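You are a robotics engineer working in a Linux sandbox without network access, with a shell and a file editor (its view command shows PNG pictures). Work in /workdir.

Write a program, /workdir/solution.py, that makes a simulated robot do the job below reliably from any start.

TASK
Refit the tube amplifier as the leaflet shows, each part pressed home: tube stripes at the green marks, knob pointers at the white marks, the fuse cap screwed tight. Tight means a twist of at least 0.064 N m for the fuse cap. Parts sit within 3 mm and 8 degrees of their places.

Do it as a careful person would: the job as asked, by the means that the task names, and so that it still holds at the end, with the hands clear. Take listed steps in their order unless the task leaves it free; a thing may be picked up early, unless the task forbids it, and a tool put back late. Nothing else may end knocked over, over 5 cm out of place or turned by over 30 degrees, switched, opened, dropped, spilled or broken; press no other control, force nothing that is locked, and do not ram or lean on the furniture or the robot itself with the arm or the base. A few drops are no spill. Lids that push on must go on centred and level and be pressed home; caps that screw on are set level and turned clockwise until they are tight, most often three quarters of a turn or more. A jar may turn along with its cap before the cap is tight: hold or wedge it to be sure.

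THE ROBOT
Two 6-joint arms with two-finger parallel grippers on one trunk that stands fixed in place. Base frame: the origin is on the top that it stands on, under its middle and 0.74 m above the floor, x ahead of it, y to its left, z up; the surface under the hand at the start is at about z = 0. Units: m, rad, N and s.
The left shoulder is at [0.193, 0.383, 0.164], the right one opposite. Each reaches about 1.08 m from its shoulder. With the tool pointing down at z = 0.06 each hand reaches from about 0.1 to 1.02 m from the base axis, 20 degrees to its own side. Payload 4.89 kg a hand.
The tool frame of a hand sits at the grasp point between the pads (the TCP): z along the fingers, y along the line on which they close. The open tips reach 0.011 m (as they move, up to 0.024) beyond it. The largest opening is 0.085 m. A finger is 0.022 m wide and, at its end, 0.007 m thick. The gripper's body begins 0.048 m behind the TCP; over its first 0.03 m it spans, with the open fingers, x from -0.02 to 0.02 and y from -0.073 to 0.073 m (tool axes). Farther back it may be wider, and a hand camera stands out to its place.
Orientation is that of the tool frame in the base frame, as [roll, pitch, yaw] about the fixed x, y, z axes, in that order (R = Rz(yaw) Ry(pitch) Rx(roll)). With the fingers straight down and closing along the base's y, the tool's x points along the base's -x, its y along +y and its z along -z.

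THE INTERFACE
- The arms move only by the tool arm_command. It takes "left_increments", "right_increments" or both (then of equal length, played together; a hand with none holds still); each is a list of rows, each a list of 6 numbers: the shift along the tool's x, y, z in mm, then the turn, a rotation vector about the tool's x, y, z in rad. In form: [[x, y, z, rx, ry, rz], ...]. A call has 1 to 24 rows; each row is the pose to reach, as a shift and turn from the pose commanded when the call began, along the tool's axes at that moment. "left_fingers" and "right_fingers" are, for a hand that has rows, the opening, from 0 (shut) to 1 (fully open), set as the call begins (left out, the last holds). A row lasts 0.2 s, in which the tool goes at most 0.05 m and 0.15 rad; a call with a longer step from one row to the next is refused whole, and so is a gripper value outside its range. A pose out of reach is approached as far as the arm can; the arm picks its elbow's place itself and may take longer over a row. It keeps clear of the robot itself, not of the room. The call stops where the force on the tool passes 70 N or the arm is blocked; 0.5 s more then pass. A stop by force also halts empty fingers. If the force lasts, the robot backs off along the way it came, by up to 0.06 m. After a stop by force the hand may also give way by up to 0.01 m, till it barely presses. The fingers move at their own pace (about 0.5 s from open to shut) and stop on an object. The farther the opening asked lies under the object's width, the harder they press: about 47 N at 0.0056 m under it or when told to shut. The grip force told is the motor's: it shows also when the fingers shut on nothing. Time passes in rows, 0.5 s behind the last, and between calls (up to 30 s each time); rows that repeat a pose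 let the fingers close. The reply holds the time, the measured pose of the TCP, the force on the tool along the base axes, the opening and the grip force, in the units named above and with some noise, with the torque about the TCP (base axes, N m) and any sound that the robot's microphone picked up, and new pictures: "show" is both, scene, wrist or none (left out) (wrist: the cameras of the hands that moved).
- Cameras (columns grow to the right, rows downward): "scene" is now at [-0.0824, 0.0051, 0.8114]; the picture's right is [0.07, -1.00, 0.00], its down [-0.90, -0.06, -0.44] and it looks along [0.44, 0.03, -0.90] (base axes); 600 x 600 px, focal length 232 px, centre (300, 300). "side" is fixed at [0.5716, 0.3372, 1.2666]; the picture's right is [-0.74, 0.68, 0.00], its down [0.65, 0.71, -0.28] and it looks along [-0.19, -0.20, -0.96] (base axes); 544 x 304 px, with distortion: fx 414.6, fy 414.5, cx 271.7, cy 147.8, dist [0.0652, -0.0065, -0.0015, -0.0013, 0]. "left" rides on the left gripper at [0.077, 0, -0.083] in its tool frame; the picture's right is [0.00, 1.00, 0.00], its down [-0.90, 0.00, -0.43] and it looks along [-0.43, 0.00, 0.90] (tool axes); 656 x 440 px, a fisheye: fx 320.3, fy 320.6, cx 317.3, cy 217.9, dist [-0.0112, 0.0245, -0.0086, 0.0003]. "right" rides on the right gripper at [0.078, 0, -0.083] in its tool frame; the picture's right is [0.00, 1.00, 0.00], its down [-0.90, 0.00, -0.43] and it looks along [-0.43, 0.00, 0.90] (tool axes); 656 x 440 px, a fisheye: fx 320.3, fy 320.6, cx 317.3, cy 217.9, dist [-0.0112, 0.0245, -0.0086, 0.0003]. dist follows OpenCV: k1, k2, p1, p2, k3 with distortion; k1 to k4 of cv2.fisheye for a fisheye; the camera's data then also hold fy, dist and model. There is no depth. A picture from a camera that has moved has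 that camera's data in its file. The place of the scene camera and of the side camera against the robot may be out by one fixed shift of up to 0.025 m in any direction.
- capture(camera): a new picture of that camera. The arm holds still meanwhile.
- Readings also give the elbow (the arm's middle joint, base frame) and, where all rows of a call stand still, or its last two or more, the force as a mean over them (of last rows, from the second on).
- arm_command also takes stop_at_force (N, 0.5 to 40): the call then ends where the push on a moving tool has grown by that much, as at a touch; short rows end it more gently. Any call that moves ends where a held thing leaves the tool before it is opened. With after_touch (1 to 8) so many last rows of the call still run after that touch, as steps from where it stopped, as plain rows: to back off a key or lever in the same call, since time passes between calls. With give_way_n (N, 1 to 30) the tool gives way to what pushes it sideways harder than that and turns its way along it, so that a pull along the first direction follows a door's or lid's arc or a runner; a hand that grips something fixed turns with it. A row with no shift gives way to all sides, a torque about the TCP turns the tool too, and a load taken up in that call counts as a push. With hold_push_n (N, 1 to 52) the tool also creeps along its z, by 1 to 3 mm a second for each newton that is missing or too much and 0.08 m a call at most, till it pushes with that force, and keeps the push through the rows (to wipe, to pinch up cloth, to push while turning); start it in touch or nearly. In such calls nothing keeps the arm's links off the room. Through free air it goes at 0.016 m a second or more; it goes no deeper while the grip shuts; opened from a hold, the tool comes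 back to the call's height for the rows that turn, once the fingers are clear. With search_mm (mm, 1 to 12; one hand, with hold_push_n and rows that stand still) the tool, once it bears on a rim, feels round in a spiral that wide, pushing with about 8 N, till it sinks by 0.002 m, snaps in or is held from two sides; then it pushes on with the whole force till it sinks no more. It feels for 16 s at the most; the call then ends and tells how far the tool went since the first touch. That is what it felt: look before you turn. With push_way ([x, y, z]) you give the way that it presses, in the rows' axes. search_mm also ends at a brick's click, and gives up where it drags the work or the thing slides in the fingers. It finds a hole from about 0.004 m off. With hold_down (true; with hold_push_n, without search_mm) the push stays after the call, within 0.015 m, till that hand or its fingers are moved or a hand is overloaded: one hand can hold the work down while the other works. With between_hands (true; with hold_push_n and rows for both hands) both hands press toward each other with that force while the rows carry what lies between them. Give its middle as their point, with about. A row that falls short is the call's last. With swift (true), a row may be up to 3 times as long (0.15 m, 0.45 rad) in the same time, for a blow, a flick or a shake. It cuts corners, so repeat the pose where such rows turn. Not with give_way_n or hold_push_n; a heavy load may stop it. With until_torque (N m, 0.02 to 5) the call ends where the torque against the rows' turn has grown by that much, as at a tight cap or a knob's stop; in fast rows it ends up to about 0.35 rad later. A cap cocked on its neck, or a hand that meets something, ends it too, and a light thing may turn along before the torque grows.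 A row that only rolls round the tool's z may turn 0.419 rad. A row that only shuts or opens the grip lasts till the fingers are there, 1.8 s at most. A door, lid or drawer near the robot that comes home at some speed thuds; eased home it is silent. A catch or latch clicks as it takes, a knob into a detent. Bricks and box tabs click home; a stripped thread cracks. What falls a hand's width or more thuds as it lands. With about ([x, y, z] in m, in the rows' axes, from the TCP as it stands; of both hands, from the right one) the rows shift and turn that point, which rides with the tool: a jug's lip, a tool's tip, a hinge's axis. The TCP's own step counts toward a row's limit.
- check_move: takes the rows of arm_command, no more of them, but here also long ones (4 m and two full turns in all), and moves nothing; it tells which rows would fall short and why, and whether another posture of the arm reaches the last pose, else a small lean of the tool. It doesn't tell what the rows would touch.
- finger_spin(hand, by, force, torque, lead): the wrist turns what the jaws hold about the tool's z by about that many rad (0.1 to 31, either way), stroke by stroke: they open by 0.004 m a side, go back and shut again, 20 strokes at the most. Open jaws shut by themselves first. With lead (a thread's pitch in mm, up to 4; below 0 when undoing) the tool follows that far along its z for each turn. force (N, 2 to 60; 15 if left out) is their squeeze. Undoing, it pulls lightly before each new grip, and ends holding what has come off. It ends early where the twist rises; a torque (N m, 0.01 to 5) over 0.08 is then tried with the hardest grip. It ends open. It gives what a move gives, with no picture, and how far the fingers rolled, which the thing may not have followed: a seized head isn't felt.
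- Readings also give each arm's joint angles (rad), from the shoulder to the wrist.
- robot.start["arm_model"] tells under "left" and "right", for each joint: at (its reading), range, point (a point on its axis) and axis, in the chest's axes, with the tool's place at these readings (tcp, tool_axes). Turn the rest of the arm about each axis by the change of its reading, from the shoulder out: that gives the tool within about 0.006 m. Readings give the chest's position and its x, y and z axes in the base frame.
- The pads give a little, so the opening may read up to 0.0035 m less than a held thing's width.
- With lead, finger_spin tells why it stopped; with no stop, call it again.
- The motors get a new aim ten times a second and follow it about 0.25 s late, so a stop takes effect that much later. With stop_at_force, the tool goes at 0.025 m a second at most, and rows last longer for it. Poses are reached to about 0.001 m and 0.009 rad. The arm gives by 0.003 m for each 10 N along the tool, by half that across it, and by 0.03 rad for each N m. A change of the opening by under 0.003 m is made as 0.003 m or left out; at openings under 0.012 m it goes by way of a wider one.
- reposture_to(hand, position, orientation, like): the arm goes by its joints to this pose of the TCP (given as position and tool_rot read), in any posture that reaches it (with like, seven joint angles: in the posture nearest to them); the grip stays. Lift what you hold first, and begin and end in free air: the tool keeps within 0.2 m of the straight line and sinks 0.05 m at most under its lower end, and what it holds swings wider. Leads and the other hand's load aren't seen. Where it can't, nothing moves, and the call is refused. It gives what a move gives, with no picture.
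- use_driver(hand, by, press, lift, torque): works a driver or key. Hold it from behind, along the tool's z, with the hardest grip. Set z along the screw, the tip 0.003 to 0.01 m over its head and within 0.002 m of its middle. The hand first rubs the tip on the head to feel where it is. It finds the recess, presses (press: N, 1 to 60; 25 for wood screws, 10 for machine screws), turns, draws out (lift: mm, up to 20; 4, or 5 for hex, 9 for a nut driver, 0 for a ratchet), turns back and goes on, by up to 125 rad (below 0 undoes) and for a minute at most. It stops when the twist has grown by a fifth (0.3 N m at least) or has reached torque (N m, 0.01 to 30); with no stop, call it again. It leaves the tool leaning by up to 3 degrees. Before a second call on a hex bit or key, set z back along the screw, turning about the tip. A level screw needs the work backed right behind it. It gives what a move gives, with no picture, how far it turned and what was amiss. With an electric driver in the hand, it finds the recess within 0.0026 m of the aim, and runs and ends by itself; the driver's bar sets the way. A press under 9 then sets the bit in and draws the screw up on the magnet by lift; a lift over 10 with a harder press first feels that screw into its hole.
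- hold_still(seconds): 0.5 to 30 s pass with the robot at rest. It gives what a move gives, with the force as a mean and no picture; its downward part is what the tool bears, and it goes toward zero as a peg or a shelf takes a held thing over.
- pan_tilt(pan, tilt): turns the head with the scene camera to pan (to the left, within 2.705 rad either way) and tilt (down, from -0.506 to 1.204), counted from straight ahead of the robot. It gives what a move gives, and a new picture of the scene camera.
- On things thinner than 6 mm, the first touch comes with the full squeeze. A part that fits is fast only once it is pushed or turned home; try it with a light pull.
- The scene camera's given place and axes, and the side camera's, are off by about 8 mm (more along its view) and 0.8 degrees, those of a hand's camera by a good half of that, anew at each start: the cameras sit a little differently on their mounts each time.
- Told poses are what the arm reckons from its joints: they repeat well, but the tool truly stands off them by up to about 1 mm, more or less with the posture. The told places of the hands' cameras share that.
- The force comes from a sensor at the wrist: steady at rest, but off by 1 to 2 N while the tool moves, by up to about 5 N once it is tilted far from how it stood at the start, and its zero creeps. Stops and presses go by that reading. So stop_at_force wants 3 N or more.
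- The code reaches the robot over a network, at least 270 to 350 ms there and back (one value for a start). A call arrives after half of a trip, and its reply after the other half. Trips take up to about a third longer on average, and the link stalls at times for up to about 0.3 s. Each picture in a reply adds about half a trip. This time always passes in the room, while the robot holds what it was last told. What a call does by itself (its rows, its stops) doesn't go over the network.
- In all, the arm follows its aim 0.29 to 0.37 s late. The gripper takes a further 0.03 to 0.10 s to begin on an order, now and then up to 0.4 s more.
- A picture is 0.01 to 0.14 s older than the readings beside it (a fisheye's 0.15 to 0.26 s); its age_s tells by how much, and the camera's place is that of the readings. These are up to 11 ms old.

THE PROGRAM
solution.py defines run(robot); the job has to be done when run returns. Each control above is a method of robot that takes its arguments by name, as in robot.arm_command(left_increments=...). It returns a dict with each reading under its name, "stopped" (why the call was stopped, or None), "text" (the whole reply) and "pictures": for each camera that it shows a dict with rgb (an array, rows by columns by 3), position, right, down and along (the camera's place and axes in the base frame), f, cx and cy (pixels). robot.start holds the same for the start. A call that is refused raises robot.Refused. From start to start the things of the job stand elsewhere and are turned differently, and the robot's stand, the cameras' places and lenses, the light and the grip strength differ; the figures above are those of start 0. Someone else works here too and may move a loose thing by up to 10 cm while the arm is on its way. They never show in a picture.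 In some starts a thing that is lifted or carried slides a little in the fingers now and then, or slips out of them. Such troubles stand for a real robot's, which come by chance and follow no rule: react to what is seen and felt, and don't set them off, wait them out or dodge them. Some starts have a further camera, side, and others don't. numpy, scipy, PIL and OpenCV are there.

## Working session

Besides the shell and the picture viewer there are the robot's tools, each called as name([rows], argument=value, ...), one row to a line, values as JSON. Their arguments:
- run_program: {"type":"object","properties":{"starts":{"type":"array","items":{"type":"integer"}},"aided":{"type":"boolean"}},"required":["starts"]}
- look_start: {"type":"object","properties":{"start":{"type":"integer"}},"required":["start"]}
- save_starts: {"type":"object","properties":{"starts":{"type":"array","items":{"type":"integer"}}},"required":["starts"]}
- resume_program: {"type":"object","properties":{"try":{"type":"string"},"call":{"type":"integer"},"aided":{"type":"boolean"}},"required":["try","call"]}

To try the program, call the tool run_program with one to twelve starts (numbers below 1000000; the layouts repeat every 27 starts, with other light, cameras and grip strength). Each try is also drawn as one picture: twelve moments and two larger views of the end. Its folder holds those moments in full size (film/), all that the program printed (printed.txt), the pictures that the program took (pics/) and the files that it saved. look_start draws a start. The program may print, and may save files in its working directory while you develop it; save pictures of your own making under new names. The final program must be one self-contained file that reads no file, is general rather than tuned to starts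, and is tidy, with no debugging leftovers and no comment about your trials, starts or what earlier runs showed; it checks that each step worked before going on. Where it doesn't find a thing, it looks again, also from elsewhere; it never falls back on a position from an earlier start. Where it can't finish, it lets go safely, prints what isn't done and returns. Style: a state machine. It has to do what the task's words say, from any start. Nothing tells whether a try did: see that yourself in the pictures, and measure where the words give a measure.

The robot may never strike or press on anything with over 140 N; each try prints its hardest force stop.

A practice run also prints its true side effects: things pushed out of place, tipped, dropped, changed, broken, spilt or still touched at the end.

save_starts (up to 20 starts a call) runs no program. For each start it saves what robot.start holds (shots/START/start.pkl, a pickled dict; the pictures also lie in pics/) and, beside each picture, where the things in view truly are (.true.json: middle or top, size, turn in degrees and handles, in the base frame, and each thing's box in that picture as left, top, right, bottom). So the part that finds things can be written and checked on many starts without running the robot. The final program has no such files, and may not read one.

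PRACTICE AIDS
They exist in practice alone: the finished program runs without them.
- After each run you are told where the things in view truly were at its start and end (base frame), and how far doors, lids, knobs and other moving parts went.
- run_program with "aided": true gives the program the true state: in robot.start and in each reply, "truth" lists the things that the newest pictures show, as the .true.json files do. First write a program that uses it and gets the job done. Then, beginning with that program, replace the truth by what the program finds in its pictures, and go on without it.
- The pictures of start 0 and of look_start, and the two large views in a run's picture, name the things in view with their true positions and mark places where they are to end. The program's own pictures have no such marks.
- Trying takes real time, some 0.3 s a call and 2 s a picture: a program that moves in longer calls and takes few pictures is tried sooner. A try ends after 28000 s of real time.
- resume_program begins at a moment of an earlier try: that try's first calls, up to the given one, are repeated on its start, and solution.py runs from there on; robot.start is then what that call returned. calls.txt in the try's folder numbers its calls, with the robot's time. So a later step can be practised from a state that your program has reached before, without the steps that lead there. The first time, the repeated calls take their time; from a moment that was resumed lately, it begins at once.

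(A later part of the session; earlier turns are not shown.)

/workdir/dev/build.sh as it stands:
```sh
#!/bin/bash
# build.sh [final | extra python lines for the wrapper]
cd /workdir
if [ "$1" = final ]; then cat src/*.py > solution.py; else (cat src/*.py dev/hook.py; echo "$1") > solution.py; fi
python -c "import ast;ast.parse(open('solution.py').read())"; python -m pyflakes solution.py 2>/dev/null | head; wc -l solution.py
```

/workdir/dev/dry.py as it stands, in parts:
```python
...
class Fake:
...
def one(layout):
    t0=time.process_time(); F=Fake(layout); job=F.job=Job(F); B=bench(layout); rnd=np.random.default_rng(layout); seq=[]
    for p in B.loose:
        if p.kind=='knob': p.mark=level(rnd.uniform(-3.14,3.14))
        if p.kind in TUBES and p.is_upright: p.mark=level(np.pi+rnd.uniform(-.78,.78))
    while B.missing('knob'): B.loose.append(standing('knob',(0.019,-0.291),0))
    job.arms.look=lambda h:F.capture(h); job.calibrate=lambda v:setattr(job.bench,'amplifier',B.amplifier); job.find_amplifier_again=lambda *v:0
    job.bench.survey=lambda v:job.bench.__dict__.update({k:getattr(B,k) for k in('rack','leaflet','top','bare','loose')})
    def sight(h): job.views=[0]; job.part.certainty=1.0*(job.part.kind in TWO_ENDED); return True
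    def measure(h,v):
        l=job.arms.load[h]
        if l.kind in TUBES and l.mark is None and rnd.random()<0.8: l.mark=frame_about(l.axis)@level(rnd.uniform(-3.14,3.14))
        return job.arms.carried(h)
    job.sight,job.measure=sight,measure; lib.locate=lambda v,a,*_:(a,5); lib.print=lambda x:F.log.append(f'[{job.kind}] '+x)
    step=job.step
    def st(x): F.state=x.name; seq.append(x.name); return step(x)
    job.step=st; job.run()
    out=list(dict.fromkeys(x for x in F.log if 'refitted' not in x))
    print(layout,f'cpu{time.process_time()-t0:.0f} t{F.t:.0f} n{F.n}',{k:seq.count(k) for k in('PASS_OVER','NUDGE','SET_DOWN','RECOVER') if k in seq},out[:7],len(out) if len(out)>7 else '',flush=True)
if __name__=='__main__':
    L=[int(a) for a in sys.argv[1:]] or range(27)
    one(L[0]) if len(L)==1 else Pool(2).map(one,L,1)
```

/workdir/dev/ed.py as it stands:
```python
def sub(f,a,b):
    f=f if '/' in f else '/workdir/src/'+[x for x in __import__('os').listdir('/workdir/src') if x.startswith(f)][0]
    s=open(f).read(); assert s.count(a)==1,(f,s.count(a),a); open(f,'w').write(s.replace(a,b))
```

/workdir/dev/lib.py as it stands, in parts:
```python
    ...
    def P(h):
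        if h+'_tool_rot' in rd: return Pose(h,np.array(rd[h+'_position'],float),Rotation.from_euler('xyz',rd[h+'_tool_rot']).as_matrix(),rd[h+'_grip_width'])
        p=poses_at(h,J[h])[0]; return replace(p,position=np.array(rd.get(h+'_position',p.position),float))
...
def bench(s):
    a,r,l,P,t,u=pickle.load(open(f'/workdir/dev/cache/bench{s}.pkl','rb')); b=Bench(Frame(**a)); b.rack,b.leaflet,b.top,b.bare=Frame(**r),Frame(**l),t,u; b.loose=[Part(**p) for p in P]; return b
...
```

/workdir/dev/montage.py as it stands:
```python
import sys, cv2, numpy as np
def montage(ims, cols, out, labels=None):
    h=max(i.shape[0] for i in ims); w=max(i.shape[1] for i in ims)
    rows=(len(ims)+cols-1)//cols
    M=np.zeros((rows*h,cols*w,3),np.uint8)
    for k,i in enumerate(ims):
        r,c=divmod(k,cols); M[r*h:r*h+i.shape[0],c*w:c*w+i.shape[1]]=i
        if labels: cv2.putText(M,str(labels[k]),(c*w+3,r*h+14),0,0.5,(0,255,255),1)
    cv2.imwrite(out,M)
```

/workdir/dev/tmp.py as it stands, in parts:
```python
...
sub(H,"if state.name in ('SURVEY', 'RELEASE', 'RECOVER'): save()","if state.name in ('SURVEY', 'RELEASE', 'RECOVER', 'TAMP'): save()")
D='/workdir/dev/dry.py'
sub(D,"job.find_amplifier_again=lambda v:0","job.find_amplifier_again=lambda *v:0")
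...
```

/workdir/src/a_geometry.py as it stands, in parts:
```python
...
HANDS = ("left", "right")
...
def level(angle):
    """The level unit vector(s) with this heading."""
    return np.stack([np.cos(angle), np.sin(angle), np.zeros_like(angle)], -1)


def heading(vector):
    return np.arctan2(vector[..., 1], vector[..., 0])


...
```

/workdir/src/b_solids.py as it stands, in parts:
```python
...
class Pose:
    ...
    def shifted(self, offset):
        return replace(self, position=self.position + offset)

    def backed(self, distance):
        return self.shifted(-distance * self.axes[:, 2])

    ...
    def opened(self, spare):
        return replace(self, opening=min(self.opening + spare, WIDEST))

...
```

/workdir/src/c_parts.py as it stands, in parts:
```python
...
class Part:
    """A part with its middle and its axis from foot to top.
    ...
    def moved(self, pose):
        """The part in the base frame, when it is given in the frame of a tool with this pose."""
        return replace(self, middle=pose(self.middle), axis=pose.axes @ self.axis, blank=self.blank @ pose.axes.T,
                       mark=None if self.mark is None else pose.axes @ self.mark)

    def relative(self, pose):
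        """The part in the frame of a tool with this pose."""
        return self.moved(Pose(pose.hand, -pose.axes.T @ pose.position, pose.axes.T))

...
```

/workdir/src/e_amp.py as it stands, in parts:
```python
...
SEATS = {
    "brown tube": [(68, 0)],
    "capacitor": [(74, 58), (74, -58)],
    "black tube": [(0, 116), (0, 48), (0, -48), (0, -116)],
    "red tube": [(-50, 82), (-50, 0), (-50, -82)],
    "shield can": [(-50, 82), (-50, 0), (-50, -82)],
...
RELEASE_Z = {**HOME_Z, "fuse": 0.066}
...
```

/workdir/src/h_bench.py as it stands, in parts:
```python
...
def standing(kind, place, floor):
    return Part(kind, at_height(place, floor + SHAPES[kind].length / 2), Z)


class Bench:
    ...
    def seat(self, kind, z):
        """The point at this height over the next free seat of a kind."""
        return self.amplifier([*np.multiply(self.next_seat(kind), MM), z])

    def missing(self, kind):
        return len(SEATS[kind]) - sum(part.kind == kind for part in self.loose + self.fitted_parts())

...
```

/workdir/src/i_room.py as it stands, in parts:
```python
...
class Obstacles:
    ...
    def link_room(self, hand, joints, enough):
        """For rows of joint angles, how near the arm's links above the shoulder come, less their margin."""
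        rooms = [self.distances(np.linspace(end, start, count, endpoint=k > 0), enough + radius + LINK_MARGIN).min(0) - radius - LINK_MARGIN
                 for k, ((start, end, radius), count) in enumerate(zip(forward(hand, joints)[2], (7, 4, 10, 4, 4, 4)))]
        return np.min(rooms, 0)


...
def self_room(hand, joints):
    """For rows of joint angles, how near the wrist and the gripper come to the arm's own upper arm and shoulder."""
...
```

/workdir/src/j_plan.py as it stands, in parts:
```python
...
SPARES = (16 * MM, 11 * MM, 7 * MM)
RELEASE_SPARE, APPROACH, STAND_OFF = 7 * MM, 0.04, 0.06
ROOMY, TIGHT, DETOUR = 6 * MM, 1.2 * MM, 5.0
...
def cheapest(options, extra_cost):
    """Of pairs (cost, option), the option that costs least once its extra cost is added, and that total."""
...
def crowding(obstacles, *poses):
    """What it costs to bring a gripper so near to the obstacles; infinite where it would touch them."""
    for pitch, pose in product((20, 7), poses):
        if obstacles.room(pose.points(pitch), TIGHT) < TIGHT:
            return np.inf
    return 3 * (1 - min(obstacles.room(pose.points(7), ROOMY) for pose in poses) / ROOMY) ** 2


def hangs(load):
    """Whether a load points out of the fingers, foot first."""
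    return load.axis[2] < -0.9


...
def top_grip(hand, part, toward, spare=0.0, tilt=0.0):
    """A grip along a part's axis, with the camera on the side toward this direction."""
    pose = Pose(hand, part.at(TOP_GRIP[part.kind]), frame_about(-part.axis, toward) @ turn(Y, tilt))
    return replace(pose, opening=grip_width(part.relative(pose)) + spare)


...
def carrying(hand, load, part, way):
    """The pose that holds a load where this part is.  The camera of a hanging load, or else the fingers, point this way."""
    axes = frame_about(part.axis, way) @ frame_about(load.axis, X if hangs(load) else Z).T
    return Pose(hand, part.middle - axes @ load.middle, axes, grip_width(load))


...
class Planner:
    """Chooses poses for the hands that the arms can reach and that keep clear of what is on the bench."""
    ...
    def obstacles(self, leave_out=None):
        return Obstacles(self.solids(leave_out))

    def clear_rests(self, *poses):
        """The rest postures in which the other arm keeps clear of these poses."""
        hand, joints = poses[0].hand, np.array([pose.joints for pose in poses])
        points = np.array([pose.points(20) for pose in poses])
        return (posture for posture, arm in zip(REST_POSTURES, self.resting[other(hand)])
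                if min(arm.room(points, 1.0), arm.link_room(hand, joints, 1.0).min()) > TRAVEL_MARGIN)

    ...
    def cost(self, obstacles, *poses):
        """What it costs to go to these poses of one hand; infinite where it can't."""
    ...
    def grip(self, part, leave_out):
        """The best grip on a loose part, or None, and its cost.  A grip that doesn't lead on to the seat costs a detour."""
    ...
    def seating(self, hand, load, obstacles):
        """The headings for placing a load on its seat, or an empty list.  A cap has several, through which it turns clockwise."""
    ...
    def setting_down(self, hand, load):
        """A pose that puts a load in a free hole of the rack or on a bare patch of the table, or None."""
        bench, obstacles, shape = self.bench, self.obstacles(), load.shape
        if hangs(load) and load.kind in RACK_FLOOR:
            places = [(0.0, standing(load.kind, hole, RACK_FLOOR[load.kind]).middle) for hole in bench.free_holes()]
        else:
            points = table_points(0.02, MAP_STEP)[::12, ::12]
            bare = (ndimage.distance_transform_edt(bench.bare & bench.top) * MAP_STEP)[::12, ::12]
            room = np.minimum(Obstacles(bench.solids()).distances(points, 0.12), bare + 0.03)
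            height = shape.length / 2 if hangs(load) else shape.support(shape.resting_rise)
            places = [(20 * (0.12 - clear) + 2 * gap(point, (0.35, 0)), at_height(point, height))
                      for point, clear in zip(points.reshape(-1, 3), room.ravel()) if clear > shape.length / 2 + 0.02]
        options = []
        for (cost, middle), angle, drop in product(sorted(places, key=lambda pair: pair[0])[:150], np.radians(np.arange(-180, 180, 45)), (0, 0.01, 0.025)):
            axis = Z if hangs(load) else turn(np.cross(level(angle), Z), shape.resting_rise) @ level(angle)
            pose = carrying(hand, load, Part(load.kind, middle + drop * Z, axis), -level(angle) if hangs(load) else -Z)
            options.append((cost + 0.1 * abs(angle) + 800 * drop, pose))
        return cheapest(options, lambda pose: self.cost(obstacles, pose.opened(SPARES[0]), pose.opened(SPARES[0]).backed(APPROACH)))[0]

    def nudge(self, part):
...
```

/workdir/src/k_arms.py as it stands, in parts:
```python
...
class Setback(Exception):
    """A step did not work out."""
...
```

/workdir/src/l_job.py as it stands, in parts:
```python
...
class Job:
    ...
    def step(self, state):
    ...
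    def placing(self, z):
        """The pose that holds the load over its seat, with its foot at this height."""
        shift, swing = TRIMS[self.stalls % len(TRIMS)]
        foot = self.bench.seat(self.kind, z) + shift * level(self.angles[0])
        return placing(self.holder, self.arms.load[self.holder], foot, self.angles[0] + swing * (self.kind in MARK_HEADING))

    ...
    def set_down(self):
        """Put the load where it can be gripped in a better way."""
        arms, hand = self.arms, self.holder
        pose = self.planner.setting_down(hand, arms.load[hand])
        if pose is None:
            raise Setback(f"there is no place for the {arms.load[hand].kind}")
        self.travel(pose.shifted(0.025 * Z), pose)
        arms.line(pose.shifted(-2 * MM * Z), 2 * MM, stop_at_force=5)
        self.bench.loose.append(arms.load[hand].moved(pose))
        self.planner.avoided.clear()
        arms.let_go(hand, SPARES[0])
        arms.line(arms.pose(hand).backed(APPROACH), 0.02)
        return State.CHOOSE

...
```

```bash
cd /workdir/dev; export OMP_NUM_THREADS=1 OPENBLAS_NUM_THREADS=1; cat ed.py; tail -n 3 ../runs/019_start0/log.txt; tail -n 3 ../runs/019_start2/log.txt; cat > e1.py <<'E'
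from ed import sub
sub('j','''        """A pose that puts a load in a free hole of the rack or on a bare patch of the table, or None."""''',
'''        """A pose that puts a load in a free hole of the rack or on a bare patch of the table, and the part there; or None."""''')
sub('j','''            pose = carrying(hand, load, Part(load.kind, middle + drop * Z, axis), -level(angle) if hangs(load) else -Z)
            options.append((cost + 0.1 * abs(angle) + 800 * drop, pose))
        return cheapest(options, lambda pose: self.cost(obstacles, pose.opened(SPARES[0]), pose.opened(SPARES[0]).backed(APPROACH)))[0]
''','''            pose = carrying(hand, load, Part(load.kind, middle, axis), -level(angle) if hangs(load) else -Z)
            options.append((cost + 0.1 * abs(angle) + 800 * drop, (pose.shifted(drop * Z), load.moved(pose))))

        def extra_cost(option):
            pose, part = option[0].opened(SPARES[0]), option[1]
            if self.cost(obstacles, pose, pose.backed(APPROACH)) > 2:
                return np.inf
            return 1.0 * (self.grip(part, None)[1] > DETOUR)

        return cheapest(options, extra_cost)[0]
''')
sub('l','''        pose = self.planner.setting_down(hand, arms.load[hand])
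        if pose is None:
            raise Setback(f"there is no place for the {arms.load[hand].kind}")
''','''        setting = self.planner.setting_down(hand, arms.load[hand])
        if setting is None:
            raise Setback(f"there is no place for the {arms.load[hand].kind}")
        pose, part = setting
''')
sub('l','''self.bench.loose.append(arms.load[hand].moved(pose))''','''self.bench.loose.append(part)''')
E
python e1.py; timeout 550 python dry.py 25 26 14 23
```

```text
def sub(f,a,b):
    f=f if '/' in f else '/workdir/src/'+[x for x in __import__('os').listdir('/workdir/src') if x.startswith(f)][0]
    s=open(f).read(); assert s.count(a)==1,(f,s.count(a),a); open(f,'w').write(s.replace(a,b))
#752 t1891 cpu305 RELEASE knob 18
#754 t1896 cpu305 CHOOSE None 19
!! The amplifier is refitted.
#905 t2388 cpu325 RELEASE knob 18
#907 t2393 cpu325 CHOOSE None 19
!! The amplifier is refitted.
26 cpu68 t1499 n598 {'PASS_OVER': 8, 'NUDGE': 1} ['TOUCH RELEASE red tube left -0 [0.304 0.05  0.124]'] 
14 cpu39 t1576 n621 {'PASS_OVER': 9, 'NUDGE': 1} ['TOUCH SURVEY brown tube right -1 [ 0.653 -0.281  0.29 ]'] 
23 cpu43 t1499 n585 {'PASS_OVER': 9, 'NUDGE': 1} ['TOUCH SCREW fuse cap left -0 [ 0.304 -0.145  0.1  ]', 'TOUCH SCREW fuse cap left -1 [ 0.304 -0.145  0.1  ]', 'TOUCH RELEASE fuse cap left -1 [ 0.304 -0.145  0.1  ]'] 
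25 cpu412 t2135 n915 {'PASS_OVER': 11, 'SET_DOWN': 31, 'RECOVER': 1} ['[black tube] Setback: the right arm fell short of [-0.012  0.254  0.066].', '[knob] Not fitted: knob.'] 
```

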